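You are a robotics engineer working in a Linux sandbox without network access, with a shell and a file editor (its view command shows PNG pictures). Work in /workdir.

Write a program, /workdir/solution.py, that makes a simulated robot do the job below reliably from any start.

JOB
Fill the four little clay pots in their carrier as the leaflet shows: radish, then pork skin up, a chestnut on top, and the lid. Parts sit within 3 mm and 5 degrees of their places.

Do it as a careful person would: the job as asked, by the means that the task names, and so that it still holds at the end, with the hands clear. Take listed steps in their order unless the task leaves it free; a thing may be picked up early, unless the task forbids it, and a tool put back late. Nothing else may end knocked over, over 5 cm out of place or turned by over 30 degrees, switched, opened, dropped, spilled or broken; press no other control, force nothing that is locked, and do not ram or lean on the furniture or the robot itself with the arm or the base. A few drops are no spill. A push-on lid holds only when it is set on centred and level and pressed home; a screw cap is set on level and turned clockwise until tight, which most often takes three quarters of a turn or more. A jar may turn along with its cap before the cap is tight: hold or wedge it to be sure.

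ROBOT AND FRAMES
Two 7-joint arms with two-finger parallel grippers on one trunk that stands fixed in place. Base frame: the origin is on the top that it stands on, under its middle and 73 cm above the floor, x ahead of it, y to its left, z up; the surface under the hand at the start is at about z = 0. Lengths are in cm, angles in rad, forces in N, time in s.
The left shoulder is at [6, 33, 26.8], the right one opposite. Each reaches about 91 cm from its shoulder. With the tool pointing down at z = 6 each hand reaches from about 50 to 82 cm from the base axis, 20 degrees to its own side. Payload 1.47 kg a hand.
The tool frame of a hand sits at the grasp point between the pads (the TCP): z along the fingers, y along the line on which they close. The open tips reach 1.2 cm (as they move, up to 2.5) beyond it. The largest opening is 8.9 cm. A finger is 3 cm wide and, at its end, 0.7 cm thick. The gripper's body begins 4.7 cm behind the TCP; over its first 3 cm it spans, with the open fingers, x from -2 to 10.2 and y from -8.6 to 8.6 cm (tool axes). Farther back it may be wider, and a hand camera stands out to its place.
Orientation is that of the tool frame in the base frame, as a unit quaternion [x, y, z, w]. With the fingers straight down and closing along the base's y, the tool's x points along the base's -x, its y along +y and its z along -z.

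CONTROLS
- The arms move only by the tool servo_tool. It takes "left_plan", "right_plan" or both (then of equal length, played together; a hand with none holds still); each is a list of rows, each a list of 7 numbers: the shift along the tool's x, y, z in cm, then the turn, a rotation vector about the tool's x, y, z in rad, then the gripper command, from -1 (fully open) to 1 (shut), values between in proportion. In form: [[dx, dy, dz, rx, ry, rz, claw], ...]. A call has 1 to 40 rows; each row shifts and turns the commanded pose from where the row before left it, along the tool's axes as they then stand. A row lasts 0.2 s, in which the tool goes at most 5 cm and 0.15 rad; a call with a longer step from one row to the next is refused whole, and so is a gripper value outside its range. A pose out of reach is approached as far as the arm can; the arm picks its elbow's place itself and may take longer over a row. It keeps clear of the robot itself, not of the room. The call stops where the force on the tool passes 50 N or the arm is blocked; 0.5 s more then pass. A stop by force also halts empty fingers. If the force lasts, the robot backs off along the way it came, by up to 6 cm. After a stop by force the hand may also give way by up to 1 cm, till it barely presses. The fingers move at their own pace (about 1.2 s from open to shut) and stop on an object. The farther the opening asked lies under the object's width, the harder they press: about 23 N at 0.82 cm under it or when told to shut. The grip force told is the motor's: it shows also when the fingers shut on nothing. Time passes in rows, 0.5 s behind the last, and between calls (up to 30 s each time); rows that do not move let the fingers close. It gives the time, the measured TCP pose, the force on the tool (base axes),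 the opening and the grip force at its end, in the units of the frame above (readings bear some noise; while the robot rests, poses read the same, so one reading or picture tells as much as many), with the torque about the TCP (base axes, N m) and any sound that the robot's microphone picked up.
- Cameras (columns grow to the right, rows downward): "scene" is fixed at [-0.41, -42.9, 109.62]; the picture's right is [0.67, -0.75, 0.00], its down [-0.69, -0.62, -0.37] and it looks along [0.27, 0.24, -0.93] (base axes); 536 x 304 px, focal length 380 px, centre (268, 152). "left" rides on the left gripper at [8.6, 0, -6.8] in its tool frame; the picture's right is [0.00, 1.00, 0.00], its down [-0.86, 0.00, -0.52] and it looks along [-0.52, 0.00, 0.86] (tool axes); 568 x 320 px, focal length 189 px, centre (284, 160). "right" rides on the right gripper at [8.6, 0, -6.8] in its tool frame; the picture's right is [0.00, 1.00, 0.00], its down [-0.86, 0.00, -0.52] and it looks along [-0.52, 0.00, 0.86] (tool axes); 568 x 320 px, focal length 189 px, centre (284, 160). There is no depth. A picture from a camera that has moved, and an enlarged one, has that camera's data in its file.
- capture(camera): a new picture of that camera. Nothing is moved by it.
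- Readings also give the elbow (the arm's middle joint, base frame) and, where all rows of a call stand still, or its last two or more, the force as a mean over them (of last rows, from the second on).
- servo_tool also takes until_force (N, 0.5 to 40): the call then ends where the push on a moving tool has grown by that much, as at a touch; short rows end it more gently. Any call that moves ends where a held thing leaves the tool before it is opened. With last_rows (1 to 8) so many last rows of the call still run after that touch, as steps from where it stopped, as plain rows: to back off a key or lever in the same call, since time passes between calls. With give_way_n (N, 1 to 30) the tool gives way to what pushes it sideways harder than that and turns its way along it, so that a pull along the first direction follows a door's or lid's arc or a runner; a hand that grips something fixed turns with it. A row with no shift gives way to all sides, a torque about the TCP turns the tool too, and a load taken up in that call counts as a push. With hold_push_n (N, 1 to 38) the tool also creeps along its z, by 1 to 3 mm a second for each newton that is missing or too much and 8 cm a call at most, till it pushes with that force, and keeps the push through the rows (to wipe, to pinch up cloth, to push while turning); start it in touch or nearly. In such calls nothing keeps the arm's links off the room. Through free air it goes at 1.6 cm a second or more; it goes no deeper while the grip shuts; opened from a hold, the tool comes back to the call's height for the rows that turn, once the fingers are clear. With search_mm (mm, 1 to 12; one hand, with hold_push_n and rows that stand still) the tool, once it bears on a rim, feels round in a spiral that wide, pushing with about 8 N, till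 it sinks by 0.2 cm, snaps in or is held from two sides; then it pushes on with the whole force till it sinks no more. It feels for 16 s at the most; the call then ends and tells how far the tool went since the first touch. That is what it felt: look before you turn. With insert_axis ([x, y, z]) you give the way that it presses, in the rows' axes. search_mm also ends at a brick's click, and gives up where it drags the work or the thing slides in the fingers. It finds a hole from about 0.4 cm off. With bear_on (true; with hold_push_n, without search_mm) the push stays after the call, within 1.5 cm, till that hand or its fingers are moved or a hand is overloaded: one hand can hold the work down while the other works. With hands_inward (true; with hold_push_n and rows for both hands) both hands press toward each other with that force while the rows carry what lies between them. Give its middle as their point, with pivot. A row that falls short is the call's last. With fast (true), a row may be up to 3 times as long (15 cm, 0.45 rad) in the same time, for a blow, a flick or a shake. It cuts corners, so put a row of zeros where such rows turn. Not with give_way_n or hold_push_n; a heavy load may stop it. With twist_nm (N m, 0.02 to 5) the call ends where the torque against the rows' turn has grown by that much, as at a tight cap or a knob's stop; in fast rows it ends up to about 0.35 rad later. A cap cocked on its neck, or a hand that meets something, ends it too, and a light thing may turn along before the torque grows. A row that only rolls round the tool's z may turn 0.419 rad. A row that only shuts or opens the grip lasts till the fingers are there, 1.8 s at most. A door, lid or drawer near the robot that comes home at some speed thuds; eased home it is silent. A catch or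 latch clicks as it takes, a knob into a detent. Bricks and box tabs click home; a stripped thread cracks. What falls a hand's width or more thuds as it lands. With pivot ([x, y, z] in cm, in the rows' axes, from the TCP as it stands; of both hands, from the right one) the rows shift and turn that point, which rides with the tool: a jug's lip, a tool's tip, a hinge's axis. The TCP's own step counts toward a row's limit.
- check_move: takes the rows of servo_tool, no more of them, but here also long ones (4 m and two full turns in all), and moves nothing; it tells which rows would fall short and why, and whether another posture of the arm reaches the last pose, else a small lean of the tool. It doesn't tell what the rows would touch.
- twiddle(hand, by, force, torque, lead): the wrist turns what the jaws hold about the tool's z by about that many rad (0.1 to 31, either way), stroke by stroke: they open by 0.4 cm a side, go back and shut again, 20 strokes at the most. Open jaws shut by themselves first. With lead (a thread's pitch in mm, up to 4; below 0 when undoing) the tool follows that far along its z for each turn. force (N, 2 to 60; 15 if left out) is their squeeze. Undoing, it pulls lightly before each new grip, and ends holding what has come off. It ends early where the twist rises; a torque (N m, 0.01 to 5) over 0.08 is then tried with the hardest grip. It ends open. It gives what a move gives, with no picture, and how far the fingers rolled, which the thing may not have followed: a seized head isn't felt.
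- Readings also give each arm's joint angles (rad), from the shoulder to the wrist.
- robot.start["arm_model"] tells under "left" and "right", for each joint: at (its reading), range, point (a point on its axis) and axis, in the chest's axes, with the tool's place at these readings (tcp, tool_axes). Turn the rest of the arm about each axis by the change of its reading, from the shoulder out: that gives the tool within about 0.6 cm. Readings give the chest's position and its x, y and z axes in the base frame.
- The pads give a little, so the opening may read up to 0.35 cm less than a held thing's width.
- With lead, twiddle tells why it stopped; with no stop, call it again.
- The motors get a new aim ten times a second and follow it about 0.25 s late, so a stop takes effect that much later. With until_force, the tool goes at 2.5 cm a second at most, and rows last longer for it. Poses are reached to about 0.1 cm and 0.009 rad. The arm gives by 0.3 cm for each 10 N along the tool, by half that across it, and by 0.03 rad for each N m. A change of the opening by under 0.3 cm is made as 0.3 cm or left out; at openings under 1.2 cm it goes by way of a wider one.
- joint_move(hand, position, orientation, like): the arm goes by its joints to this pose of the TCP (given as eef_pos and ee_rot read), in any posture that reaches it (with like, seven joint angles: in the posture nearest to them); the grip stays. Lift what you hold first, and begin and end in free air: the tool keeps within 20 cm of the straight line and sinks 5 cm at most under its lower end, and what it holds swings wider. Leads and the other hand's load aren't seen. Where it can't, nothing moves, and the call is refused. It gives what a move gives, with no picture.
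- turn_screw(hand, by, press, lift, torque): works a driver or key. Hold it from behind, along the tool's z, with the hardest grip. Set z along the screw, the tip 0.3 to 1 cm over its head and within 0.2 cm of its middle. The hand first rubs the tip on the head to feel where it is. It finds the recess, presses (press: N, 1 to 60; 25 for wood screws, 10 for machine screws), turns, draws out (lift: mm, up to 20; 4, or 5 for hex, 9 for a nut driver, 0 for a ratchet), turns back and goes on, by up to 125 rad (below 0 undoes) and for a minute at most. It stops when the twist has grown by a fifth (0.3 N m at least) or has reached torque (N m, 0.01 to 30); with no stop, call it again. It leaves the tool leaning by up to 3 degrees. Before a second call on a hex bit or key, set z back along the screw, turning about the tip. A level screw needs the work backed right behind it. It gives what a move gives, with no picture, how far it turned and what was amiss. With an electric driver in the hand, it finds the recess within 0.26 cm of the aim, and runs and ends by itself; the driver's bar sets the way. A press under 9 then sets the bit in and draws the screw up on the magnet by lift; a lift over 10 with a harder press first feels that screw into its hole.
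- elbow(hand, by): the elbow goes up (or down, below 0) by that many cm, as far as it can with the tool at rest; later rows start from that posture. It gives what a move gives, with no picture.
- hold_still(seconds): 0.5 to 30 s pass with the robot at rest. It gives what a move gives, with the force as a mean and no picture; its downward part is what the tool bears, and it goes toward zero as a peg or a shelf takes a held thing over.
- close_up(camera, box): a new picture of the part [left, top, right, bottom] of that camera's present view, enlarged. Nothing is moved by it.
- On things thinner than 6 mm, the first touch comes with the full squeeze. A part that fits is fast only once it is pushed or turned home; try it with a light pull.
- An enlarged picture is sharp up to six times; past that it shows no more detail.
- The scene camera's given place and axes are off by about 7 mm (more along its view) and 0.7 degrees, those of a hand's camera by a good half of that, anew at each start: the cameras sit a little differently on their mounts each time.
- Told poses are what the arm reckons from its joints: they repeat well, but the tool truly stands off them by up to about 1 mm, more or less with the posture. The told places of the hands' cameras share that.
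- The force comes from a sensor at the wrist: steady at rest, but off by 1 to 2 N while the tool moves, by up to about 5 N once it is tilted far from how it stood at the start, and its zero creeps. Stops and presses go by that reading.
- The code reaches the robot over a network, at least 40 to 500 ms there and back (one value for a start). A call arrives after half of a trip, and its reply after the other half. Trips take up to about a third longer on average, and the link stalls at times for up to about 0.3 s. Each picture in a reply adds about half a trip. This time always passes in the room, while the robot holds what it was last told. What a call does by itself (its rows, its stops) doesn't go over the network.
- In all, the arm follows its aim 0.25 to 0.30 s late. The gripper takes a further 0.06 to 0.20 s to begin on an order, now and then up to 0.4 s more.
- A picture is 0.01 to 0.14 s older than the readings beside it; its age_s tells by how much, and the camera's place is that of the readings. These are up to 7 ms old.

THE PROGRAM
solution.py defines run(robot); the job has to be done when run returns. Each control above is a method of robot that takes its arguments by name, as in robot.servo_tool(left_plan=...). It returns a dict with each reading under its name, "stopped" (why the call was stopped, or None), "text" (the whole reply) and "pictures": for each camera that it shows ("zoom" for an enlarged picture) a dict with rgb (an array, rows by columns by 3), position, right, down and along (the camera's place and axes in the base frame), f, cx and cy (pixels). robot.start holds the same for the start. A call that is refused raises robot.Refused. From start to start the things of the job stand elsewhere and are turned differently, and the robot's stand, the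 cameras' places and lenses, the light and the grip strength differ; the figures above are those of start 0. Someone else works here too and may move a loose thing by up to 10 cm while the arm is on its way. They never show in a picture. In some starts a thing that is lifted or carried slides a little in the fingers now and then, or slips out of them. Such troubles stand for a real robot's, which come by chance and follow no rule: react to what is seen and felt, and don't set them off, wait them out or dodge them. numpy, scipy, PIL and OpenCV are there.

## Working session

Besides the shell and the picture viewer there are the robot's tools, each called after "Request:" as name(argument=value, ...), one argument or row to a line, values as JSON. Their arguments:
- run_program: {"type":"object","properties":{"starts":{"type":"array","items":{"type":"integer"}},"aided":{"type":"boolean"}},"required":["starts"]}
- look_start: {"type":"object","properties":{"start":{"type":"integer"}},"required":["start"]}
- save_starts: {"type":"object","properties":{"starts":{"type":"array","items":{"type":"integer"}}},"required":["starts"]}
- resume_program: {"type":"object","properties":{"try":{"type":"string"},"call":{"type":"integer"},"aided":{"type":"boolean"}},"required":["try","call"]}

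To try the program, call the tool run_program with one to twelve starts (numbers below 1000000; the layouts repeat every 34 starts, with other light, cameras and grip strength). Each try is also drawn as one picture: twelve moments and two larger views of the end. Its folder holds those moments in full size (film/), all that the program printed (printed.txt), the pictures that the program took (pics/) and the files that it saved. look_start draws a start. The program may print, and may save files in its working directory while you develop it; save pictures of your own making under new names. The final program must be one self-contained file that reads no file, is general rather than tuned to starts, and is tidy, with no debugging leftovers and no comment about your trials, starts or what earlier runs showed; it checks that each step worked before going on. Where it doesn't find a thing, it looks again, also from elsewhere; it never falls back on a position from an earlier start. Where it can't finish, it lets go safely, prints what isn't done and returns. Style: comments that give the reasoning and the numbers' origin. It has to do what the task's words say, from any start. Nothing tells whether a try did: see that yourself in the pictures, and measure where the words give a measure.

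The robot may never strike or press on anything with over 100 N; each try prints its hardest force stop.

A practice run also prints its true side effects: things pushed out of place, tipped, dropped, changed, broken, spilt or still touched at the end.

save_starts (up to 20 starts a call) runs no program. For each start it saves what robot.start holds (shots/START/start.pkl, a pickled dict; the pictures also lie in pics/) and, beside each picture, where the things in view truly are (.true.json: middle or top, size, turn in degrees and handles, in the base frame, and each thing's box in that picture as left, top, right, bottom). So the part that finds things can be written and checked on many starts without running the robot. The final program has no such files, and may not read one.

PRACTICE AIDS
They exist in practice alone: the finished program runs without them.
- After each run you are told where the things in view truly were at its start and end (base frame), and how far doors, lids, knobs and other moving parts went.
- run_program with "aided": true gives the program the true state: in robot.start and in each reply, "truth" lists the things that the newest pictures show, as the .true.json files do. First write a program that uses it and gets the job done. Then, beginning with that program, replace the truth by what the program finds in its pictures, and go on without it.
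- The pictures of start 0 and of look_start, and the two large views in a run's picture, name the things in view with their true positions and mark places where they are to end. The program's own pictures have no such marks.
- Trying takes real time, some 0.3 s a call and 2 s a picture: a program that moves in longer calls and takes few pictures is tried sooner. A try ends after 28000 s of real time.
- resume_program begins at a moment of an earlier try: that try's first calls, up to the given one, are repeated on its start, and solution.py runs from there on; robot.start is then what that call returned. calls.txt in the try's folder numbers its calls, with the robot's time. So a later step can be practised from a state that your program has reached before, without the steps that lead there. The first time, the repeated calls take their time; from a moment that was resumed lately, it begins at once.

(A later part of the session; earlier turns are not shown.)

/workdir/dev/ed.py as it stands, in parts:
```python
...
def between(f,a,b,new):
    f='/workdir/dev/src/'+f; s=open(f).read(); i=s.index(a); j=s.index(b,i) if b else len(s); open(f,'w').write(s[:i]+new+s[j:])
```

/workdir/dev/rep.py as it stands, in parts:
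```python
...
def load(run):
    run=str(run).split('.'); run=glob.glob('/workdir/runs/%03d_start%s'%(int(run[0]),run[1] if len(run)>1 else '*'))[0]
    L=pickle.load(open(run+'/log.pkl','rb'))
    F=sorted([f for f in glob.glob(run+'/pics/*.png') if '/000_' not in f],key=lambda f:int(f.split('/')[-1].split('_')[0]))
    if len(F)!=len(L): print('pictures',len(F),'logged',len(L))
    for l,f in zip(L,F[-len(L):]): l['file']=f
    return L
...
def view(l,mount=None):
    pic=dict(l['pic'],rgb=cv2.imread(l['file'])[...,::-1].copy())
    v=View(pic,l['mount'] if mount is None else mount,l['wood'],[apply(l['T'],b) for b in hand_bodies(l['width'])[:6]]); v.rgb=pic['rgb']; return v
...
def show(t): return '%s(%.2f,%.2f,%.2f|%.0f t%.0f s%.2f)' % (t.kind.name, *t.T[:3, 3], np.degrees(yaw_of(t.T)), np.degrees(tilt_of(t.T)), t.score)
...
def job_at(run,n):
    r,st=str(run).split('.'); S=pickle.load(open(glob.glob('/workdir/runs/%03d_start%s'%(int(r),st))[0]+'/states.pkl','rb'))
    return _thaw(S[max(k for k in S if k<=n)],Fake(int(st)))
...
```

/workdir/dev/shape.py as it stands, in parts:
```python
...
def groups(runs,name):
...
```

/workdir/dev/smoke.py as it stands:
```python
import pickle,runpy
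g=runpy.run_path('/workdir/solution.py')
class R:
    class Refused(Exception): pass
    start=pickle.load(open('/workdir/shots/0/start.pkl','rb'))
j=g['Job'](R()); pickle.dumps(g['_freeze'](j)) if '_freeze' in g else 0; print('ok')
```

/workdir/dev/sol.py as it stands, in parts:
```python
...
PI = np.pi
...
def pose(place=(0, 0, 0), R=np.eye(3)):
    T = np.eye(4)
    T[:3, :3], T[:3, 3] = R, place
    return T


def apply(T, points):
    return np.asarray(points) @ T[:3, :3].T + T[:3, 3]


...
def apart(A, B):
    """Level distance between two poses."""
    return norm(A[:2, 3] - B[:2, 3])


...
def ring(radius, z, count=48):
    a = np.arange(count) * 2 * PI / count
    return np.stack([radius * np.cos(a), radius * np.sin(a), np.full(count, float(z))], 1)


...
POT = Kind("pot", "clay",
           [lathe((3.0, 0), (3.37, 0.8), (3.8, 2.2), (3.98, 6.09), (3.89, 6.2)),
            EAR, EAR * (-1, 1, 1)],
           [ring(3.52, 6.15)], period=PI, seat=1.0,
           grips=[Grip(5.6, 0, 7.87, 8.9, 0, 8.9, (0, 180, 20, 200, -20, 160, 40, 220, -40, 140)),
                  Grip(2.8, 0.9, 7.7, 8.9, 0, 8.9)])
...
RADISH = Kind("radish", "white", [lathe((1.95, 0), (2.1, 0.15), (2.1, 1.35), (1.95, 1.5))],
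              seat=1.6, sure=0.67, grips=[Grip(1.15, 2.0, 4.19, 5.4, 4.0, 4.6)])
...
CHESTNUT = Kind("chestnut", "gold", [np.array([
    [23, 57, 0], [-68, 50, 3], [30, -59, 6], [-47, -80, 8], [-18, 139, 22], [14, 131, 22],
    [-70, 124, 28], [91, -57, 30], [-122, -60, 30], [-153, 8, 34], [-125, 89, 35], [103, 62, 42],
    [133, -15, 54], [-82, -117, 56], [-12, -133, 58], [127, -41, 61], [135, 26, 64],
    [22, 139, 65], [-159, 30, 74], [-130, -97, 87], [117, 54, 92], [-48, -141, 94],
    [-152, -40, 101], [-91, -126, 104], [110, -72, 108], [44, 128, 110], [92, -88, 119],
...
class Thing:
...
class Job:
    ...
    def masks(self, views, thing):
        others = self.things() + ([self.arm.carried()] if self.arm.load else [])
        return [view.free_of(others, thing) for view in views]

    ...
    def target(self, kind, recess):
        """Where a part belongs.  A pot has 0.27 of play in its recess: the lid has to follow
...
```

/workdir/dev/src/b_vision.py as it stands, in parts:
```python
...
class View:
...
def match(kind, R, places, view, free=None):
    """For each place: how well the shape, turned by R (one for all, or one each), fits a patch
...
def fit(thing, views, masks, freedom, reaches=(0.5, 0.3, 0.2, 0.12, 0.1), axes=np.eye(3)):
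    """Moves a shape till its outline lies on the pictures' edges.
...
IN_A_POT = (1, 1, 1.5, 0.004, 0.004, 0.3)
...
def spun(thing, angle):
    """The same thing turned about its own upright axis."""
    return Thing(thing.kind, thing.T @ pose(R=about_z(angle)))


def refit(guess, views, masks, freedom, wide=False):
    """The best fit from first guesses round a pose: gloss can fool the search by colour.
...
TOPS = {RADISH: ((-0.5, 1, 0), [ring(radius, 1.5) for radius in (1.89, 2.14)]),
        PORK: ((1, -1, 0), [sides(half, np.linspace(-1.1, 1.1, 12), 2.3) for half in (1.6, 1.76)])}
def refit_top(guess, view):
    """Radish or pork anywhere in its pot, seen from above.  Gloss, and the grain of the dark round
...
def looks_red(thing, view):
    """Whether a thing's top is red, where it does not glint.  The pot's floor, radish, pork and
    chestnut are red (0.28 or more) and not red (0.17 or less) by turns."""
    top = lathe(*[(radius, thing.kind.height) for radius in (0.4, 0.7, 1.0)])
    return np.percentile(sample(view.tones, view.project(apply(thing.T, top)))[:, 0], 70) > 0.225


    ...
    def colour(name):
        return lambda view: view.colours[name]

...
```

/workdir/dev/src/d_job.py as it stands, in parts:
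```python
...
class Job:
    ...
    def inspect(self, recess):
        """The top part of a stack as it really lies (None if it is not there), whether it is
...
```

View /workdir/dev/img/t.png

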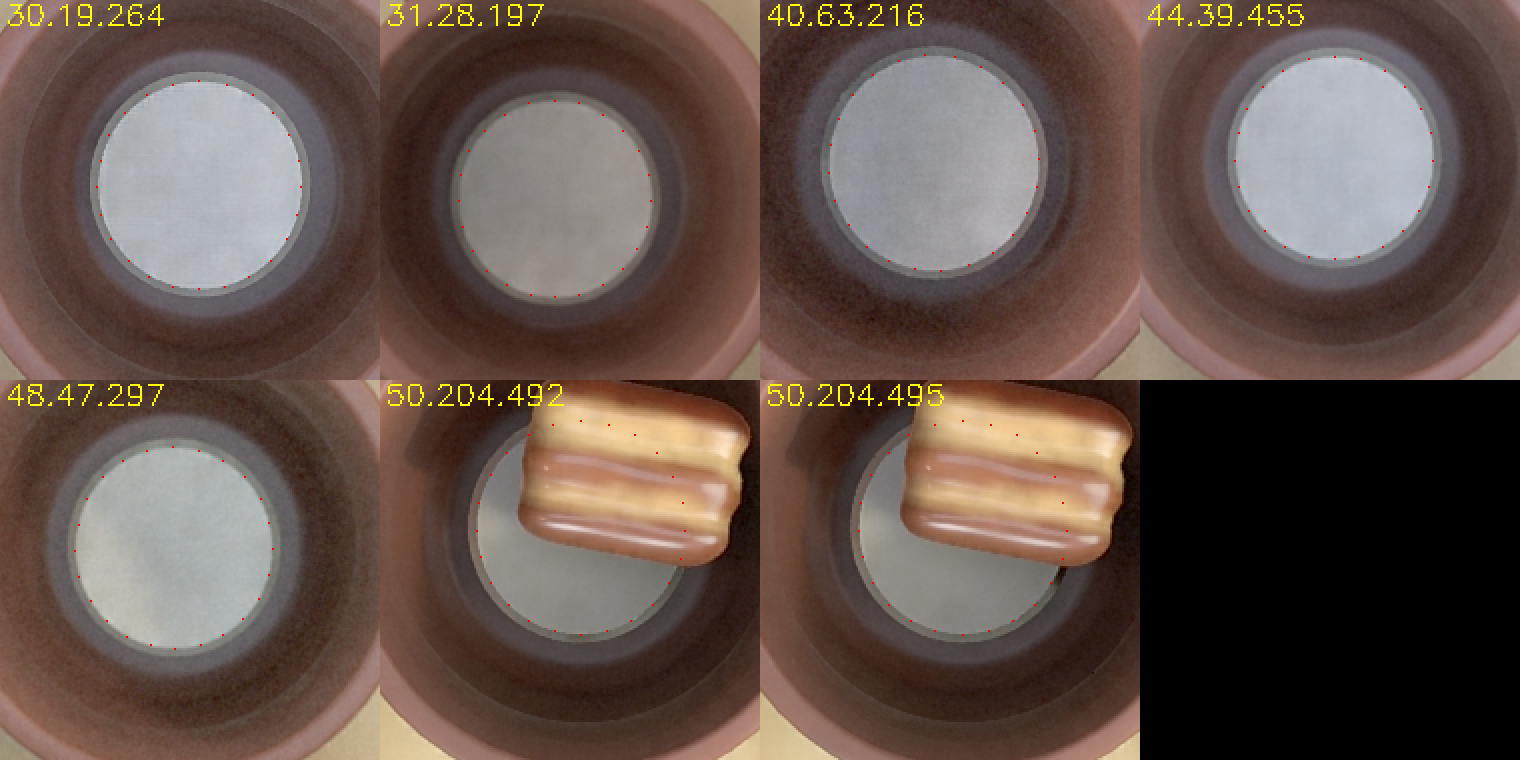

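```bash
cd /workdir/dev; cat > e27.py <<'E'
from ed import *
between('d_job.py','''            thing = refit_pork(guess, views[0])''','''            absent = looks_red(''','''            guess = Thing(kind, self.target(kind, recess))
            thing = refit_top(guess, views[0]) if kind in TOPS else \\
                refit_chestnut(guess, views[0], self.masks(views, guess)[0])
''')
between('b_vision.py','def refit(guess, views, masks, freedom, wide=False):','# For radish and pork: a mix','''def refit(guess, views, masks, freedom, wide=False):
    """The best fit from first guesses round a pose: gloss can fool the search by colour.
    A wide search covers all the room that there is in a pot, at every yaw."""
    period = guess.kind.period
    shifts = np.vstack([np.zeros(3), ring(0.5, 0, 6)] + [ring(1.1, 0, 12)] * wide)
    turns = np.arange(0, period, PI / 12) if wide else (0, 0.2, -0.2)
    starts = [spun(Thing(guess.kind, pose(shift) @ guess.T), angle)
              for shift in shifts for angle in (turns if period else (0,))]
    fits = [fit(start, views, masks, freedom, (0.3, 0.2, 0.12)) for start in starts]
    return fit(max(fits, key=lambda t: t.score), views, masks, freedom, (0.12, 0.1))


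def refit_chestnut(guess, view, free):
    """A chestnut in its pot, seen from above.  One picture tells the distance badly, so the fit
    is moved along the line of sight to the known height."""
    thing = refit(guess, [view], [free], IN_A_POT, wide=True)
    sight = apply(thing.T, (0, 0, CHESTNUT.height)) - view.camera[:3, 3]
    thing.T[:3, 3] += sight * (CHESTNUT.seat - thing.T[2, 3]) / sight[2]
    return thing


''')
E
PYTHONPATH=. python3 e27.py; cat src/*.py > sol.py;  awk 'length>100 && !/# DBG$/' src/*.py; grep -n "def inspect" -A28 src/d_job.py; grep -n "def free_of" -A22 src/b_vision.py
cat > t34.py <<'E'
from rep import *
A=pickle.load(open('inpot.pkl','rb')); ims=[]
for s in A:
    if s['kind']!='radish' or s['tag'][:2] in ('50','35','49','40','44'): continue
    v=view(s['l']); t=refit_top(Thing(RADISH,pose((*s['pot'][:2,3],1.6))),v)
    if looks_red(t,v) and t.score>0.5: print(s['tag'],show(t)); cv2.imwrite('img/t.png',v.rgb[...,::-1])
E
python3 t34.py
```

```text
826:    def inspect(self, recess):
827-        """The top part of a stack as it really lies (None if it is not there), whether it is
828-        seated, and the pictures."""
829-        guess = self.stacks[recess][-1]
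830-        kind = guess.kind
831-        if kind in FOOD:
832-            views = self.look_into(recess)
833-            guess = Thing(kind, self.target(kind, recess))
834-            thing = refit_top(guess, views[0]) if kind in TOPS else \
835-                refit_chestnut(guess, views[0], self.masks(views, guess)[0])
836-            absent = looks_red(thing, views[0]) != (kind is PORK)   # then it is what lies below
837-        else:
838-            views = self.look(guess, ASLANT, FROM_ABOVE)
839-            thing = refit(guess, views, self.masks(views, guess), ANY_WAY)
840-            # An open pot's rim looks like a lid that sits 0.3 to 0.5 too low.
841-            absent = kind is LID and thing.T[2, 3] < kind.seat - 0.17
842-        if absent or thing.score < kind.sure - 0.1:
843-            print("missing", show(thing), absent)  # DBG
844-            return None, False, views
845-        level = tilt_of(thing.T) < TILT_LIMIT and abs(thing.T[2, 3] - kind.seat) < 0.25
846-        if kind is LID and level:
847-            self.measure_pot(recess, views, 0.65)       # little shows of it: only a good fit counts
848-        return thing, level, views
849-
850-    def askew(self, recess):
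851-        """Whether a pot should be set right, since all else is built on it.  Two tries will do."""
852-        stack, target = self.stacks[recess], self.target(POT, recess)
853-        limit = 0.18 if stack[-1].kind is LID else 0.13
854-        print("potoff %d %.2f %.1f" % (len(stack), apart(stack[0].T, target), np.degrees(stack[0].turn_to(target))))  # DBG
86:    def free_of(self, others, thing):
87-        """The mask of where a thing is hidden neither by the hand nor by nearer things."""
88-        mask, eye = self.free.copy(), self.camera[:3, 3]
89-        for other in others:
90-            holds_it = other.kind is POT and norm((other.middle - thing.middle)[:2]) < 2.5
91-            if other is thing or other.kind is CARRIER:
92-                continue
93-            if holds_it and thing.kind is not LID:
94-                bore = np.ones_like(mask)
95-                self.paint(bore, apply(other.T, np.vstack([ring(3.5, 6.2), ring(3.5, 7.5)])))
96-                mask *= 1 - bore
97-            elif thing.kind is POT and norm((other.middle - thing.middle)[:2]) < 2.5 \
98-                    and other.kind is not LID:
99-                continue
100-            elif thing.kind is CARRIER or norm(other.middle - eye) < norm(thing.middle - eye):
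101-                for solid in other.kind.solids:
102-                    self.paint(mask, apply(other.T, solid), 0.1)
103-        return mask
104-
105-
106-# ---------------------------------------------------------------- rough matching
107-
108-COMPASS = ring(1, 0, 12)[:, :2]
31.33.713 radish(35.20,-4.04,1.60|0 t0 s1.00)
```

View /workdir/dev/img/t.png

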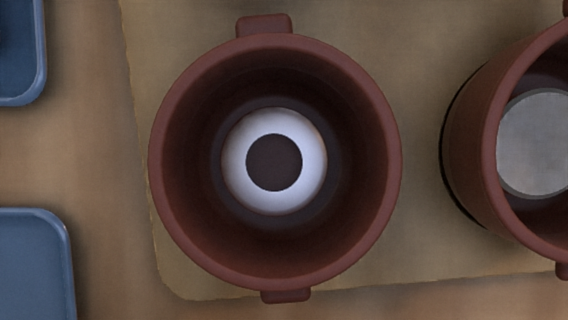

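```bash
cd /workdir/dev; cat > e28.py <<'E'
from ed import *
between('d_job.py','''            guess = Thing(kind, self.target(kind, recess))
            thing = refit_top''','''            absent = looks_red(''','''            if kind is CHESTNUT:
                thing = refit_chestnut(guess, views[0], self.masks(views, guess)[0])
            else:
                thing = refit_top(Thing(kind, self.target(kind, recess)), views[0])
''')
E
PYTHONPATH=. python3 e28.py; ./build.sh dev; python3 smoke.py; awk 'length>100 && !/# DBG$/' src/*.py
cat > t35.py <<'E'
from rep import *
# inspect() on logged states, with the logged picture
for run in ('49.51','48.41'):
    L=load(run); A=[s for s in pickle.load(open('inpot.pkl','rb')) if s['tag'].startswith(run+'.')]
    for s in A[::3]:
        n=int(s['tag'].split('.')[2]); j=job_at(run,n); v=view(s['l'])
        r=min(range(4),key=lambda i:apart(j.target(POT,i),s['pot']))
        if j.stacks[r][-1].kind.name!=s['kind']: continue
        j.look_into=lambda r:[v]
        t,level,_=j.inspect(r); print(s['tag'],show(t),level,'%.2f'%apart(t.T,j.target(t.kind,r)))
E
python3 t35.py; cat sum.sh
```

```text
ok
49.51.220 radish(25.82,-25.76,1.60|-86 t0 s1.00) True 0.24
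49.51.266 radish(25.41,-15.51,1.60|-86 t0 s1.00) True 0.09
49.51.325 radish(35.65,-14.72,1.60|-86 t0 s1.00) True 0.07
49.51.344 radish(35.73,-14.69,1.60|-86 t0 s1.00) True 0.02
49.51.394 pork(26.14,-25.67,3.10|-85 t0 s1.00) True 0.06
49.51.468 chestnut(25.36,-15.45,5.70|-84 t0 s0.94) True 0.07
49.51.534 chestnut(36.44,-24.78,5.70|-86 t0 s0.96) True 0.22
48.41.245 radish(22.01,6.54,1.60|-93 t0 s1.00) True 0.18
48.41.292 radish(22.60,16.89,1.60|-93 t0 s1.00) True 0.06
48.41.352 radish(32.80,16.35,1.60|-93 t0 s1.00) True 0.19
48.41.380 radish(22.27,6.19,1.60|-93 t0 s1.00) True 0.26
48.41.389 radish(33.18,16.26,1.60|-93 t0 s1.00) True 0.13
48.41.435 pork(22.80,16.59,3.10|-92 t0 s1.00) True 0.10
48.41.508 pork(32.60,5.74,3.10|-92 t0 s1.00) True 0.03
48.41.592 chestnut(32.63,5.79,5.70|-92 t0 s0.93) True 0.05
#!/bin/bash
# sum.sh RUN : the notable lines of each start
for d in $(ls -d /workdir/runs/$(printf %03d $1)_start* | sort -t t -k3 -n); do echo "--- $(basename $d) $(grep -c CHECK $d/log.txt) checks | $(grep '^done' $d/log.txt)"; grep -E "DROP|LIFT|finds|search|closer|aside [a-z]*\(|SETBACK|CORRECT|slip at|missing|Held up|Error|ALARM|SOUND|Not done" $d/log.txt | cut -c1-130 | head -${2:-8}; done
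```

Request:
run_program(
  starts=[65,70,71,72,73,74,75,76,77,78,79,80],
)

```text
start 65: the program ran to its end; ended at 1112 s after 753 calls; force stops 0; side effects: none; picture: runs/052_start65/film.png
truly, at the start (base frame, cm): bamboo carrier middle [30.5, -19.7, 1.0], turned -89.0 degrees; little clay pot middle [18.8, -1.7, 3.1], turned 20.0 degrees; radish round middle [48.0, 13.3, 1.3], turned -90.0 degrees; braised pork square middle [48.3, -19.3, 1.8], turned -86.0 degrees; glazed chestnut middle [19.4, -64.9, 1.4], turned -80.0 degrees; little clay lid middle [21.4, -38.3, 1.9], turned -82.0 degrees; radish round middle [48.0, 6.1, 1.3], turned -90.0 degrees; braised pork square middle [48.4, -25.9, 1.8], turned -96.0 degrees; glazed chestnut middle [25.2, -63.9, 1.4], turned -30.0 degrees; little clay lid middle [32.9, -51.1, 1.9], turned -97.0 degrees; little clay pot middle [36.6, -1.0, 3.1], turned 7.0 degrees; radish round middle [48.0, -1.1, 1.3], turned -90.0 degrees; braised pork square middle [48.4, -32.5, 1.8], turned -88.0 degrees; glazed chestnut middle [31.1, -62.7, 1.4], turned 20.0 degrees; little clay lid middle [36.1, -38.7, 1.9], turned -93.0 degrees; little clay pot middle [37.4, 13.7, 3.1], turned 7.0 degrees
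truly, at the end (base frame, cm): bamboo carrier middle [30.5, -19.7, 1.0], turned -89.0 degrees; little clay pot middle [35.7, -24.8, 4.1], turned 91.0 degrees; radish round middle [35.5, -14.4, 2.4], turned -122.0 degrees; braised pork square middle [25.4, -25.0, 4.4], turned -89.0 degrees; little clay lid middle [35.6, -14.5, 8.5], turned -25.0 degrees; little clay pot middle [35.6, -14.4, 4.1], turned -89.0 degrees; little clay lid middle [25.3, -25.0, 8.5], turned -41.0 degrees; little clay pot middle [25.4, -24.9, 4.1], turned 91.0 degrees; radish round middle [35.7, -24.9, 2.4], turned -116.0 degrees; little clay lid middle [25.2, -14.6, 8.5], turned -39.0 degrees; little clay pot middle [25.2, -14.6, 4.1], turned -88.0 degrees; radish round middle [25.5, -25.0, 2.4], turned -118.0 degrees; little clay lid middle [35.7, -24.8, 8.5], turned 56.0 degrees
done [5, 5, 5, 5] time 1112.4 | real 1513 s

start 70: the program ran to its end; ended at 1092 s after 644 calls; force stops 0; side effects: none; picture: runs/052_start70/film.png
truly, at the start (base frame, cm): bamboo carrier middle [30.8, -21.0, 1.0], turned -95.0 degrees; little clay pot middle [18.8, -1.4, 3.1], turned 20.0 degrees; radish round middle [48.0, 13.3, 1.3], turned -90.0 degrees; braised pork square middle [49.3, -19.6, 1.8], turned -86.0 degrees; glazed chestnut middle [25.9, -59.6, 1.4], turned -90.0 degrees; little clay lid middle [21.5, -41.3, 1.9], turned -95.0 degrees; little clay pot middle [12.5, 16.5, 3.1], turned 138.0 degrees; radish round middle [48.0, 6.1, 1.3], turned -90.0 degrees; braised pork square middle [49.3, -26.2, 1.8], turned -96.0 degrees; glazed chestnut middle [31.9, -59.7, 1.4], turned -40.0 degrees; little clay lid middle [34.8, -69.2, 1.9], turned -16.0 degrees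; little clay pot middle [33.6, -2.3, 3.1], turned -6.0 degrees; radish round middle [48.0, -1.1, 1.3], turned -90.0 degrees; braised pork square middle [49.3, -32.8, 1.8], turned -88.0 degrees; glazed chestnut middle [37.8, -59.6, 1.4], turned 10.0 degrees; little clay lid middle [36.5, -38.4, 1.9], turned -89.0 degrees
truly, at the end (base frame, cm): bamboo carrier middle [30.8, -21.0, 1.0], turned -95.0 degrees; little clay pot middle [35.6, -26.7, 4.1], turned 85.0 degrees; radish round middle [36.4, -16.3, 2.4], turned -121.0 degrees; braised pork square middle [25.3, -25.6, 4.4], turned -95.0 degrees; little clay pot middle [26.1, -15.4, 4.1], turned 85.0 degrees; radish round middle [26.1, -15.4, 2.4], turned -124.0 degrees; braised pork square middle [26.1, -15.3, 4.4], turned -95.0 degrees; little clay lid middle [35.7, -26.7, 8.5], turned 47.0 degrees; little clay pot middle [25.2, -25.7, 4.1], turned -95.0 degrees; radish round middle [35.6, -26.7, 2.4], turned -115.0 degrees; braised pork square middle [36.5, -16.3, 4.4], turned -95.0 degrees; little clay pot middle [36.4, -16.2, 4.1], turned 85.0 degrees; radish round middle [25.2, -25.8, 2.4], turned -119.0 degrees; little clay lid middle [25.3, -25.7, 8.5], turned 47.0 degrees
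done [5, 5, 5, 5] time 1091.4 | real 1442 s

start 71: the program ran to its end; ended at 1024 s after 665 calls; force stops 0; side effects: none; picture: runs/052_start71/film.png
truly, at the start (base frame, cm): bamboo carrier middle [28.7, -21.0, 1.0], turned -86.0 degrees; little clay pot middle [23.3, -1.0, 3.1], turned 14.0 degrees; radish round middle [48.0, 13.3, 1.3], turned -90.0 degrees; braised pork square middle [48.3, -20.7, 1.8], turned -89.0 degrees; glazed chestnut middle [23.4, -62.6, 1.4], turned -91.0 degrees; little clay lid middle [31.3, -50.4, 1.9], turned 106.0 degrees; little clay pot middle [15.7, 14.3, 3.1], turned 75.0 degrees; radish round middle [48.0, 6.1, 1.3], turned -90.0 degrees; braised pork square middle [47.9, -27.3, 1.8], turned -99.0 degrees; glazed chestnut middle [29.3, -62.7, 1.4], turned -41.0 degrees; little clay lid middle [12.5, -46.9, 1.9], turned -69.0 degrees; little clay pot middle [36.2, -1.9, 3.1], turned -6.0 degrees; radish round middle [48.0, -1.1, 1.3], turned -90.0 degrees; braised pork square middle [47.5, -33.9, 1.8], turned -91.0 degrees; glazed chestnut middle [35.3, -62.8, 1.4], turned 9.0 degrees; little clay lid middle [33.3, -38.5, 1.9], turned -80.0 degrees
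truly, at the end (base frame, cm): bamboo carrier middle [28.7, -21.0, 1.0], turned -86.0 degrees; little clay pot middle [34.2, -25.8, 4.1], turned 94.0 degrees; radish round middle [33.7, -15.5, 2.4], turned -128.0 degrees; braised pork square middle [23.2, -16.0, 4.4], turned -86.0 degrees; little clay lid middle [33.6, -15.4, 8.5], turned 173.0 degrees; little clay pot middle [33.6, -15.4, 4.1], turned 94.0 degrees; radish round middle [34.2, -25.8, 2.4], turned -121.0 degrees; braised pork square middle [23.8, -26.5, 4.4], turned 4.0 degrees; little clay lid middle [34.2, -25.9, 8.5], turned 5.0 degrees; little clay pot middle [23.8, -26.5, 4.1], turned -86.0 degrees; radish round middle [23.1, -16.1, 2.4], turned -122.0 degrees; braised pork square middle [33.6, -15.4, 4.4], turned -86.0 degrees; little clay lid middle [23.2, -16.0, 8.5], turned -24.0 degrees; little clay pot middle [23.2, -16.0, 4.1], turned -86.0 degrees; little clay lid middle [23.9, -26.5, 8.5], turned -149.0 degrees
done [5, 5, 5, 5] time 1023.8 | real 1435 s

start 72: the program ran to its end; ended at 1072 s after 745 calls; force stops 0; side effects: none; picture: runs/052_start72/film.png
truly, at the start (base frame, cm): bamboo carrier middle [31.1, -9.8, 1.0], turned -89.0 degrees; little clay pot middle [21.9, 8.0, 3.1], turned -12.0 degrees; radish round middle [48.0, 23.3, 1.3], turned -90.0 degrees; braised pork square middle [48.6, -10.3, 1.8], turned -90.0 degrees; glazed chestnut middle [28.6, -54.5, 1.4], turned -89.0 degrees; little clay lid middle [17.9, -32.8, 1.9], turned -84.0 degrees; little clay pot middle [21.0, 19.7, 3.1], turned -100.0 degrees; radish round middle [48.0, 16.1, 1.3], turned -90.0 degrees; braised pork square middle [48.2, -16.9, 1.8], turned -100.0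 degrees; glazed chestnut middle [34.6, -54.5, 1.4], turned -39.0 degrees; little clay lid middle [29.1, -42.0, 1.9], turned -94.0 degrees; little clay pot middle [35.0, 13.8, 3.1], turned -6.0 degrees; radish round middle [48.0, 8.9, 1.3], turned -90.0 degrees; braised pork square middle [47.7, -23.5, 1.8], turned -92.0 degrees; glazed chestnut middle [40.5, -54.3, 1.4], turned 11.0 degrees; little clay lid middle [34.9, -26.7, 1.9], turned -83.0 degrees
truly, at the end (base frame, cm): bamboo carrier middle [31.1, -9.8, 1.0], turned -89.0 degrees; little clay pot middle [36.4, -14.9, 4.1], turned 91.0 degrees; radish round middle [36.3, -4.5, 2.4], turned -126.0 degrees; braised pork square middle [25.7, -4.7, 4.4], turned -89.0 degrees; little clay lid middle [36.2, -4.5, 8.5], turned -25.0 degrees; little clay pot middle [36.3, -4.5, 4.1], turned -89.0 degrees; braised pork square middle [25.9, -15.1, 4.4], turned -89.0 degrees; little clay lid middle [36.3, -14.9, 8.5], turned -42.0 degrees; little clay pot middle [26.0, -15.1, 4.1], turned -89.0 degrees; radish round middle [25.9, -4.7, 2.4], turned -120.0 degrees; braised pork square middle [36.3, -4.5, 4.4], turned -89.0 degrees; little clay lid middle [25.8, -4.7, 8.5], turned -40.0 degrees; little clay pot middle [25.8, -4.7, 4.1], turned 91.0 degrees; braised pork square middle [36.4, -14.9, 4.4], turned -89.0 degrees; little clay lid middle [26.0, -15.0, 8.5], turned 144.0 degrees
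done [5, 5, 5, 5] time 1072.3 | real 1460 s

start 73: the program ran to its end; ended at 1088 s after 752 calls; force stops 0; side effects: none; picture: runs/052_start73/film.png
truly, at the start (base frame, cm): bamboo carrier middle [23.8, -14.5, 1.0], turned -84.0 degrees; little clay pot middle [16.2, 6.3, 3.1], turned -14.0 degrees; radish round middle [43.0, 18.3, 1.3], turned -90.0 degrees; braised pork square middle [43.8, -16.1, 1.8], turned -87.0 degrees; glazed chestnut middle [20.4, -57.5, 1.4], turned -98.0 degrees; little clay lid middle [20.1, -33.9, 1.9], turned -76.0 degrees; little clay pot middle [4.2, 17.7, 3.1], turned -92.0 degrees; radish round middle [43.0, 11.1, 1.3], turned -90.0 degrees; braised pork square middle [43.6, -22.7, 1.8], turned -97.0 degrees; glazed chestnut middle [26.3, -58.4, 1.4], turned -48.0 degrees; little clay lid middle [19.6, -47.4, 1.9], turned -94.0 degrees; little clay pot middle [31.1, 3.6, 3.1], turned 1.0 degrees; radish round middle [43.0, 3.9, 1.3], turned -90.0 degrees; braised pork square middle [43.4, -29.3, 1.8], turned -89.0 degrees; glazed chestnut middle [32.2, -59.1, 1.4], turned 2.0 degrees; little clay lid middle [33.8, -32.5, 1.9], turned -95.0 degrees
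truly, at the end (base frame, cm): bamboo carrier middle [23.8, -14.5, 1.0], turned -84.0 degrees; little clay pot middle [29.5, -19.2, 4.1], turned -85.0 degrees; braised pork square middle [18.1, -9.9, 4.4], turned -84.0 degrees; little clay lid middle [28.5, -8.6, 8.5], turned -29.0 degrees; little clay pot middle [28.4, -8.7, 4.1], turned 95.0 degrees; radish round middle [29.4, -19.2, 2.4], turned -126.0 degrees; braised pork square middle [19.1, -20.3, 4.4], turned 5.0 degrees; glazed chestnut middle [18.0, -9.8, 6.6], turned -85.0 degrees; little clay lid middle [29.5, -19.3, 8.5], turned -25.0 degrees; little clay pot middle [19.1, -20.2, 4.1], turned 95.0 degrees; glazed chestnut middle [19.1, -20.2, 6.6], turned -86.0 degrees; little clay lid middle [18.0, -10.0, 8.5], turned -37.0 degrees; little clay pot middle [18.0, -9.9, 4.1], turned 96.0 degrees; braised pork square middle [29.5, -19.2, 4.4], turned -85.0 degrees; glazed chestnut middle [29.5, -19.1, 6.6], turned -84.0 degrees; little clay lid middle [19.1, -20.2, 8.5], turned -14.0 degrees
done [5, 5, 5, 5] time 1087.5 | real 1536 s

start 74: the program ran to its end; ended at 1048 s after 701 calls; force stops 0; side effects: none; picture: runs/052_start74/film.png
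truly, at the start (base frame, cm): bamboo carrier middle [32.3, -20.0, 1.0], turned -90.0 degrees; little clay pot middle [22.7, -0.1, 3.1], turned -33.0 degrees; radish round middle [48.0, 13.3, 1.3], turned -90.0 degrees; braised pork square middle [49.3, -19.6, 1.8], turned -86.0 degrees; glazed chestnut middle [33.0, -60.4, 1.4], turned -107.0 degrees; little clay lid middle [20.6, -36.9, 1.9], turned -103.0 degrees; little clay pot middle [22.6, 15.5, 3.1], turned 137.0 degrees; radish round middle [48.0, 6.1, 1.3], turned -90.0 degrees; braised pork square middle [49.3, -26.2, 1.8], turned -96.0 degrees; glazed chestnut middle [38.7, -62.2, 1.4], turned -57.0 degrees; little clay lid middle [8.7, -48.8, 1.9], turned -25.0 degrees; little clay pot middle [36.1, 0.0, 3.1], turned -8.0 degrees; radish round middle [48.0, -1.1, 1.3], turned -90.0 degrees; braised pork square middle [49.3, -32.8, 1.8], turned -88.0 degrees; glazed chestnut middle [44.4, -63.9, 1.4], turned -7.0 degrees; little clay lid middle [32.1, -37.5, 1.9], turned -75.0 degrees
truly, at the end (base frame, cm): bamboo carrier middle [32.3, -20.0, 1.0], turned -90.0 degrees; little clay pot middle [37.5, -25.2, 4.1], turned -90.0 degrees; radish round middle [37.6, -14.9, 2.4], turned -120.0 degrees; braised pork square middle [27.1, -25.2, 4.4], turned -90.0 degrees; little clay pot middle [37.6, -14.8, 4.1], turned 90.0 degrees; radish round middle [27.2, -14.9, 2.4], turned -125.0 degrees; braised pork square middle [27.1, -14.9, 4.4], turned -91.0 degrees; little clay lid middle [37.5, -25.3, 8.5], turned 60.0 degrees; little clay pot middle [27.2, -25.3, 4.1], turned -90.0 degrees; radish round middle [37.5, -25.3, 2.4], turned -114.0 degrees; braised pork square middle [37.5, -14.7, 4.4],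 turned -90.0 degrees; little clay lid middle [37.6, -14.8, 8.5], turned -35.0 degrees; little clay pot middle [27.1, -14.9, 4.1], turned -90.0 degrees; little clay lid middle [27.2, -25.3, 8.5], turned -38.0 degrees
done [5, 5, 5, 5] time 1047.9 | real 1441 s

start 75: the program ran to its end; ended at 1121 s after 734 calls; force stops 0; side effects: none; picture: runs/052_start75/film.png
truly, at the start (base frame, cm): bamboo carrier middle [27.6, 11.2, 1.0], turned -93.0 degrees; little clay pot middle [21.7, 29.1, 3.1], turned -9.0 degrees; radish round middle [48.0, 43.3, 1.3], turned -90.0 degrees; braised pork square middle [47.9, 7.9, 1.8], turned -84.0 degrees; glazed chestnut middle [25.3, -34.5, 1.4], turned -85.0 degrees; little clay lid middle [24.2, -7.6, 1.9], turned -102.0 degrees; little clay pot middle [24.3, 41.3, 3.1], turned 16.0 degrees; radish round middle [48.0, 36.1, 1.3], turned -90.0 degrees; braised pork square middle [48.2, 1.3, 1.8], turned -94.0 degrees; glazed chestnut middle [31.2, -34.1, 1.4], turned -35.0 degrees; little clay lid middle [37.6, -21.3, 1.9], turned -81.0 degrees; little clay pot middle [37.7, 31.7, 3.1], turned 5.0 degrees; radish round middle [48.0, 28.9, 1.3], turned -90.0 degrees; braised pork square middle [48.4, -5.3, 1.8], turned -86.0 degrees; glazed chestnut middle [37.1, -33.5, 1.4], turned 15.0 degrees; little clay lid middle [37.4, -8.0, 1.9], turned -77.0 degrees
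truly, at the end (base frame, cm): bamboo carrier middle [27.6, 11.2, 1.0], turned -93.0 degrees; little clay pot middle [32.6, 5.7, 4.1], turned -93.0 degrees; radish round middle [33.2, 16.1, 2.4], turned -139.0 degrees; braised pork square middle [22.7, 16.8, 4.4], turned -2.0 degrees; little clay lid middle [33.2, 16.2, 8.5], turned -95.0 degrees; little clay pot middle [33.1, 16.2, 4.1], turned -93.0 degrees; braised pork square middle [22.2, 6.3, 4.4], turned -3.0 degrees; little clay lid middle [22.2, 6.3, 8.5], turned -34.0 degrees; little clay pot middle [22.1, 6.2, 4.1], turned -93.0 degrees; radish round middle [22.7, 16.6, 2.4], turned -135.0 degrees; braised pork square middle [33.1, 16.3, 4.4], turned -3.0 degrees; little clay lid middle [22.7, 16.7, 8.5], turned -43.0 degrees; little clay pot middle [22.7, 16.6, 4.1], turned -93.0 degrees; little clay lid middle [32.6, 5.7, 8.5], turned -15.0 degrees
done [5, 5, 5, 5] time 1120.6 | real 1505 s

start 76: the program ran to its end; ended at 1234 s after 769 calls; force stops 0; side effects: none; picture: runs/052_start76/film.png
truly, at the start (base frame, cm): bamboo carrier middle [31.8, -18.7, 1.0], turned -89.0 degrees; radish round middle [48.0, 13.3, 1.3], turned -90.0 degrees; braised pork square middle [49.3, -19.6, 1.8], turned -86.0 degrees; glazed chestnut middle [23.8, -65.4, 1.4], turned -78.0 degrees; little clay lid middle [20.5, -45.2, 1.9], turned 37.0 degrees; little clay pot middle [14.9, 15.1, 3.1], turned -146.0 degrees; radish round middle [48.0, 6.1, 1.3], turned -90.0 degrees; braised pork square middle [49.3, -26.2, 1.8], turned -96.0 degrees; glazed chestnut middle [29.7, -64.3, 1.4], turned -28.0 degrees; little clay lid middle [36.4, -49.0, 1.9], turned -67.0 degrees;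 little clay pot middle [37.0, -0.8, 3.1], turned -11.0 degrees; radish round middle [48.0, -1.1, 1.3], turned -90.0 degrees; braised pork square middle [49.3, -32.8, 1.8], turned -88.0 degrees; glazed chestnut middle [35.5, -63.0, 1.4], turned 22.0 degrees; little clay lid middle [38.1, -35.3, 1.9], turned -92.0 degrees; little clay pot middle [30.4, 16.9, 3.1], turned 138.0 degrees
truly, at the end (base frame, cm): bamboo carrier middle [31.8, -18.7, 1.0], turned -89.0 degrees; little clay pot middle [37.1, -23.9, 4.1], turned -89.0 degrees; radish round middle [36.8, -13.5, 2.4], turned -123.0 degrees; braised pork square middle [26.5, -13.7, 4.4], turned -88.0 degrees; little clay lid middle [36.9, -13.6, 8.5], turned 112.0 degrees; little clay pot middle [26.4, -13.8, 4.1], turned -89.0 degrees; radish round middle [37.1, -23.8, 2.4], turned -116.0 degrees; little clay lid middle [26.7, -24.1, 8.5], turned -16.0 degrees; little clay pot middle [26.8, -24.1, 4.1], turned -89.0 degrees; radish round middle [26.5, -13.7, 2.4], turned -114.0 degrees; little clay pot middle [36.9, -13.5, 4.1], turned 91.0 degrees; radish round middle [26.7, -24.1, 2.4], turned -118.0 degrees; little clay lid middle [37.2, -23.8, 8.5], turned -9.0 degrees
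done [5, 5, 5, 5] time 1234.1 | real 1623 s

start 77: the program ran to its end; ended at 1042 s after 719 calls; force stops 0; side effects: none; picture: runs/052_start77/film.png
truly, at the start (base frame, cm): bamboo carrier middle [31.8, -11.7, 1.0], turned -90.0 degrees; radish round middle [48.0, 23.3, 1.3], turned -90.0 degrees; braised pork square middle [49.3, -9.6, 1.8], turned -86.0 degrees; glazed chestnut middle [28.1, -54.7, 1.4], turned -84.0 degrees; little clay lid middle [22.8, -29.5, 1.9], turned -89.0 degrees; little clay pot middle [18.8, 18.2, 3.1], turned -167.0 degrees; radish round middle [48.0, 16.1, 1.3], turned -90.0 degrees; braised pork square middle [49.3, -16.2, 1.8], turned -96.0 degrees; glazed chestnut middle [34.0, -54.2, 1.4], turned -34.0 degrees; little clay lid middle [29.7, -40.4, 1.9], turned -69.0 degrees; little clay pot middle [31.1, 5.9, 3.1], turned -1.0 degrees; radish round middle [48.0, 8.9, 1.3], turned -90.0 degrees; braised pork square middle [49.3, -22.8, 1.8], turned -88.0 degrees; glazed chestnut middle [39.9, -53.5, 1.4], turned 16.0 degrees; little clay lid middle [38.2, -28.4, 1.9], turned -84.0 degrees; little clay pot middle [31.4, 16.0, 3.1], turned 3.0 degrees
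truly, at the end (base frame, cm): bamboo carrier middle [31.8, -11.7, 1.0], turned -90.0 degrees; little clay pot middle [26.6, -16.9, 4.1], turned -90.0 degrees; radish round middle [37.0, -6.5, 2.4], turned -133.0 degrees; braised pork square middle [26.6, -16.8, 4.4], turned -90.0 degrees; little clay lid middle [36.9, -6.4, 8.5], turned -71.0 degrees; little clay pot middle [26.6, -6.6, 4.1], turned -90.0 degrees; radish round middle [26.7, -6.5, 2.4], turned -134.0 degrees; braised pork square middle [26.6, -6.5, 4.4], turned -89.0 degrees; little clay lid middle [36.9, -16.8, 8.5], turned -24.0 degrees; little clay pot middle [37.0, -16.8, 4.1], turned 90.0 degrees; radish round middle [37.0, -16.9, 2.4], turned -122.0 degrees; little clay pot middle [36.9, -6.4, 4.1], turned -90.0 degrees; radish round middle [26.5, -17.0, 2.4], turned -118.0 degrees; little clay lid middle [26.6, -16.9, 8.5], turned -144.0 degrees
done [5, 5, 5, 5] time 1042.0 | real 1461 s

start 78: the program ran to its end; ended at 1017 s after 692 calls; force stops 0; side effects: none; picture: runs/052_start78/film.png
truly, at the start (base frame, cm): bamboo carrier middle [29.6, -18.9, 1.0], turned -88.0 degrees; little clay pot middle [21.9, -1.1, 3.1], turned -7.0 degrees; radish round middle [48.0, 13.3, 1.3], turned -90.0 degrees; braised pork square middle [49.3, -19.6, 1.8], turned -86.0 degrees; glazed chestnut middle [30.4, -61.9, 1.4], turned -95.0 degrees; little clay lid middle [20.6, -38.7, 1.9], turned -73.0 degrees; little clay pot middle [19.0, 15.8, 3.1], turned -76.0 degrees; radish round middle [48.0, 6.1, 1.3], turned -90.0 degrees; braised pork square middle [49.3, -26.2, 1.8], turned -96.0 degrees; glazed chestnut middle [36.4, -62.5, 1.4], turned -45.0 degrees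; little clay lid middle [4.8, -47.6, 1.9], turned -91.0 degrees; little clay pot middle [37.1, -1.7, 3.1], turned -3.0 degrees; radish round middle [48.0, -1.1, 1.3], turned -90.0 degrees; braised pork square middle [49.3, -32.8, 1.8], turned -88.0 degrees; glazed chestnut middle [42.3, -63.0, 1.4], turned 5.0 degrees; little clay lid middle [35.5, -47.5, 1.9], turned -161.0 degrees
truly, at the end (base frame, cm): bamboo carrier middle [29.6, -18.9, 1.0], turned -88.0 degrees; little clay pot middle [35.0, -24.0, 4.1], turned -88.0 degrees; radish round middle [34.6, -13.6, 2.4], turned -124.0 degrees; braised pork square middle [24.2, -13.7, 4.4], turned -88.0 degrees; little clay lid middle [34.5, -13.5, 8.5], turned -30.0 degrees; little clay pot middle [34.5, -13.6, 4.1], turned -88.0 degrees; radish round middle [35.1, -24.0, 2.4], turned -117.0 degrees; little clay lid middle [35.0, -24.1, 8.5], turned 13.0 degrees; little clay pot middle [24.6, -24.4, 4.1], turned -88.0 degrees; radish round middle [24.3, -13.8, 2.4], turned -122.0 degrees; little clay lid middle [24.2, -13.8, 8.5], turned -89.0 degrees; little clay pot middle [24.2, -13.8, 4.1], turned -88.0 degrees; radish round middle [24.5, -24.4, 2.4], turned -121.0 degrees; little clay lid middle [24.5, -24.4, 8.5], turned 146.0 degrees
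done [5, 5, 5, 5] time 1016.6 | real 1388 s

start 79: the program ran to its end; ended at 1096 s after 663 calls; force stops 0; side effects: none; picture: runs/052_start79/film.png
truly, at the start (base frame, cm): bamboo carrier middle [29.6, -10.2, 1.0], turned -84.0 degrees; little clay pot middle [25.9, 9.2, 3.1], turned 3.0 degrees; radish round middle [47.9, 23.9, 1.3], turned -90.0 degrees; braised pork square middle [48.5, -10.1, 1.8], turned -87.0 degrees; glazed chestnut middle [22.4, -54.1, 1.4], turned -86.0 degrees; little clay lid middle [23.0, -27.6, 1.9], turned -87.0 degrees; little clay pot middle [11.9, 18.1, 3.1], turned -130.0 degrees; radish round middle [47.9, 16.7, 1.3], turned -90.0 degrees; braised pork square middle [48.3, -16.7, 1.8], turned -97.0 degrees; glazed chestnut middle [28.4, -53.7, 1.4], turned -36.0 degrees; little clay lid middle [23.8, -43.0, 1.9], turned -82.0 degrees; little clay pot middle [37.3, 8.5, 3.1], turned 4.0 degrees; radish round middle [47.9, 9.5, 1.3], turned -90.0 degrees; braised pork square middle [48.2, -23.3, 1.8], turned -89.0 degrees; glazed chestnut middle [34.3, -53.3, 1.4], turned 14.0 degrees; little clay lid middle [36.4, -28.9, 1.9], turned -109.0 degrees
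truly, at the end (base frame, cm): bamboo carrier middle [29.6, -10.2, 1.0], turned -84.0 degrees; little clay pot middle [34.2, -4.5, 4.1], turned 96.0 degrees; radish round middle [34.1, -4.6, 2.4], turned -132.0 degrees; braised pork square middle [23.9, -5.6, 4.4], turned -84.0 degrees; little clay lid middle [34.2, -4.4, 8.5], turned -46.0 degrees; little clay pot middle [35.4, -14.9, 4.1], turned -84.0 degrees; radish round middle [35.3, -14.8, 2.4], turned -128.0 degrees; braised pork square middle [25.1, -15.9, 4.4], turned -83.0 degrees; little clay lid middle [35.3, -14.8, 8.5], turned -21.0 degrees; little clay pot middle [25.1, -15.9, 4.1], turned -83.0 degrees; radish round middle [23.9, -5.7, 2.4], turned -126.0 degrees; little clay lid middle [23.9, -5.6, 8.5], turned -60.0 degrees; little clay pot middle [23.9, -5.6, 4.1], turned -84.0 degrees; little clay lid middle [25.1, -16.0, 8.5], turned -42.0 degrees
done [5, 5, 5, 5] time 1095.5 | real 1449 s

start 80: the program ran to its end; ended at 965 s after 665 calls; force stops 0; side effects: none; picture: runs/052_start80/film.png
truly, at the start (base frame, cm): bamboo carrier middle [29.8, -9.6, 1.0], turned -84.0 degrees; radish round middle [48.0, 23.3, 1.3], turned -90.0 degrees; braised pork square middle [46.9, -8.5, 1.8], turned -85.0 degrees; glazed chestnut middle [21.9, -55.3, 1.4], turned -73.0 degrees; little clay lid middle [21.1, -27.6, 1.9], turned -83.0 degrees; little clay pot middle [22.3, 25.0, 3.1], turned 91.0 degrees; radish round middle [48.0, 16.1, 1.3], turned -90.0 degrees; braised pork square middle [47.0, -15.1, 1.8], turned -95.0 degrees; glazed chestnut middle [27.6, -53.5, 1.4], turned -23.0 degrees; little clay lid middle [27.3, -38.7, 1.9], turned -101.0 degrees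; little clay pot middle [36.3, 9.8, 3.1], turned 0.0 degrees; radish round middle [48.0, 8.9, 1.3], turned -90.0 degrees; braised pork square middle [47.1, -21.7, 1.8], turned -87.0 degrees; glazed chestnut middle [33.2, -51.7, 1.4], turned 27.0 degrees; little clay lid middle [37.3, -27.2, 1.9], turned -86.0 degrees; little clay pot middle [36.1, 24.9, 3.1], turned 113.0 degrees
truly, at the end (base frame, cm): bamboo carrier middle [29.8, -9.6, 1.0], turned -84.0 degrees; little clay pot middle [35.5, -14.2, 4.1], turned -83.0 degrees; radish round middle [34.4, -4.0, 2.4], turned -132.0 degrees; braised pork square middle [24.0, -4.9, 4.4], turned -84.0 degrees; little clay lid middle [34.3, -3.9, 8.5], turned -46.0 degrees; little clay pot middle [34.4, -3.9, 4.1], turned 96.0 degrees; radish round middle [35.5, -14.2, 2.4], turned -126.0 degrees; braised pork square middle [25.2, -15.3, 4.4], turned -84.0 degrees; little clay lid middle [35.4, -14.2, 8.5], turned -54.0 degrees; little clay pot middle [25.1, -15.3, 4.1], turned -83.0 degrees; radish round middle [24.0, -5.1, 2.4], turned -124.0 degrees; little clay lid middle [24.1, -5.0, 8.5], turned -39.0 degrees; little clay pot middle [24.0, -5.0, 4.1], turned 96.0 degrees; radish round middle [25.1, -15.4, 2.4], turned -120.0 degrees; little clay lid middle [25.2, -15.3, 8.5], turned -48.0 degrees
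done [5, 5, 5, 5] time 964.8 | real 1371 s
```

```bash
cd /workdir/dev; ./sum.sh 52 12; python3 - <<'E'
import re,glob,collections,numpy as np
D=collections.defaultdict(list)
for f in glob.glob('/workdir/runs/052_*/log.txt'):
    for l in open(f):
        m=re.match(r'placed (\w+)\(.*s([\d.]+)\) shift ([\d.]+) yaw ([\d.]+) ?(\w*)',l)
        if m and not m[5]: D[m[1]].append([float(x) for x in m.groups()[1:4]])
for k,v in D.items(): v=np.array(v); print(k,len(v),'score min %.2f'%v[:,0].min(),'shift mean %.2f max %.2f'%(v[:,1].mean(),v[:,1].max()),'yaw max',v[:,2].max())
E
python3 - <<'E'
import cv2,glob,numpy as np
ims=[]
for s in (70,74,76,77):
    f=sorted(glob.glob('/workdir/runs/052_start%d/film/*'%s)); 
    im=cv2.imread('/workdir/runs/052_start%d/film.png'%s)[618:980,:640]; ims.append(im)
print(f)
cv2.imwrite('/workdir/dev/img/t.png',np.vstack([np.hstack(ims[:2]),np.hstack(ims[2:])]))
E
```

```text
--- 052_start65 1 checks | done [5, 5, 5, 5] time 1112.4
placed radish(35.85,-24.81,1.60|-89 t0 s1.00) shift 0.18 yaw 0.0 CORRECT
placed chestnut(25.02,-14.78,5.70|-88 t0 s0.93) shift 0.17 yaw 1.6 CORRECT
--- 052_start70 0 checks | done [5, 5, 5, 5] time 1091.4
--- 052_start71 0 checks | done [5, 5, 5, 5] time 1023.8
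placed radish(33.35,-15.34,1.60|-86 t0 s1.00) shift 0.17 yaw 0.0 CORRECT
placed chestnut(34.30,-25.77,5.70|-82 t0 s0.91) shift 0.07 yaw 3.8 CORRECT
--- 052_start72 1 checks | done [5, 5, 5, 5] time 1072.3
slip at [45.6 -5.2  8.1] 4.0 0.0 stopped in row 14 (left hand): the held thing left the tool; the commanded pose is now the measur
SETBACK 243 Trying again: the radish slipped out of the fingers
search radish(48.50,0.45,0.48|-89 t0 s0.78) radish(48.29,0.57,0.60|112 t1 s0.92) 216
closer radish(48.30,0.57,0.61|122 t1 s0.92) 324
--- 052_start73 3 checks | done [5, 5, 5, 5] time 1087.5
placed radish(17.77,-9.87,1.60|-84 t0 s1.00) shift 0.19 yaw 0.0 CORRECT
SETBACK 552 Trying again: found no way to bring the chestnut to its place
SETBACK 566 Trying again: found no way to look at the chestnut
--- 052_start74 0 checks | done [5, 5, 5, 5] time 1047.9
placed pork(27.14,-14.74,3.10|-90 t0 s1.00) shift 0.22 yaw 0.4 CORRECT
placed pork(26.97,-15.04,3.10|-90 t0 s1.00) shift 0.26 yaw 0.0 CORRECT
--- 052_start75 1 checks | done [5, 5, 5, 5] time 1120.6
slip at [47.4 43.   3.3] 3.94 0.1 stopped in row 7 (left hand): the held thing left the tool; the commanded pose is now the measur
SETBACK 313 Trying again: the radish slipped out of the fingers
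search radish(48.00,43.22,0.48|-93 t0 s0.93) radish(48.12,43.31,0.60|-159 t1 s0.93) 216
closer radish(48.11,43.32,0.59|172 t0 s0.88) 324
--- 052_start76 0 checks | done [5, 5, 5, 5] time 1234.1
slip at [30.7 16.4  6.2] 1.73 1.9 stopped in row 5 (left hand): the held thing left the tool; the commanded pose is now the measur
SETBACK 180 Trying again: the pot slipped out of the fingers
search pot(28.50,14.86,0.00|-89 t0 s0.83) pot(28.83,14.83,0.09|-48 t0 s0.70) 737
closer pot(28.81,14.81,0.10|-42 t0 s0.75) 1138
slip at [ 46.5 -13.8   6. ] 4.0 0.1 stopped in row 12 (left hand): the held thing left the tool; the commanded pose is now the mea
SETBACK 297 Trying again: the radish slipped out of the fingers
search radish(48.50,-7.64,0.48|-89 t0 s0.99) radish(48.52,-7.66,0.56|178 t2 s0.94) 216
closer radish(48.52,-7.67,0.57|172 t2 s0.91) 324
placed radish(26.67,-13.75,1.60|-89 t0 s1.00) shift 0.21 yaw 0.0 CORRECT
placed radish(37.34,-23.86,1.60|-89 t0 s1.00) shift 0.19 yaw 0.0 CORRECT
placed radish(37.27,-24.02,1.60|-89 t0 s1.00) shift 0.18 yaw 0.0 CORRECT
--- 052_start77 0 checks | done [5, 5, 5, 5] time 1042.0
placed radish(26.32,-6.63,1.60|-90 t0 s1.00) shift 0.19 yaw 0.0 CORRECT
placed chestnut(26.49,-6.42,5.70|-90 t0 s0.94) shift 0.18 yaw 0.4 CORRECT
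--- 052_start78 1 checks | done [5, 5, 5, 5] time 1016.6
placed chestnut(24.09,-13.67,5.70|-88 t0 s0.95) shift 0.23 yaw 0.2 CORRECT
--- 052_start79 0 checks | done [5, 5, 5, 5] time 1095.5
placed chestnut(25.21,-15.80,5.70|-84 t0 s0.93) shift 0.18 yaw 0.0 CORRECT
--- 052_start80 0 checks | done [5, 5, 5, 5] time 964.8
placed chestnut(35.27,-14.17,5.70|-84 t0 s0.92) shift 0.25 yaw 0.5 CORRECT
pot 49 score min 0.77 shift mean 0.08 max 0.17 yaw max 0.8
radish 51 score min 1.00 shift mean 0.09 max 0.17 yaw max 0.0
pork 48 score min 0.96 shift mean 0.09 max 0.17 yaw max 2.2
chestnut 48 score min 0.90 shift mean 0.10 max 0.16 yaw max 2.5
lid 48 score min 0.72 shift mean 0.08 max 0.19 yaw max 0.0
['/workdir/runs/052_start77/film/00_0s.png', '/workdir/runs/052_start77/film/01_35s.png', '/workdir/runs/052_start77/film/02_75s.png', '/workdir/runs/052_start77/film/03_115s.png', '/workdir/runs/052_start77/film/04_169s.png', '/workdir/runs/052_start77/film/05_237s.png', '/workdir/runs/052_start77/film/06_367s.png', '/workdir/runs/052_start77/film/07_516s.png', '/workdir/runs/052_start77/film/08_673s.png', '/workdir/runs/052_start77/film/09_791s.png', '/workdir/runs/052_start77/film/10_925s.png', '/workdir/runs/052_start77/film/11_1042s.png']
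```

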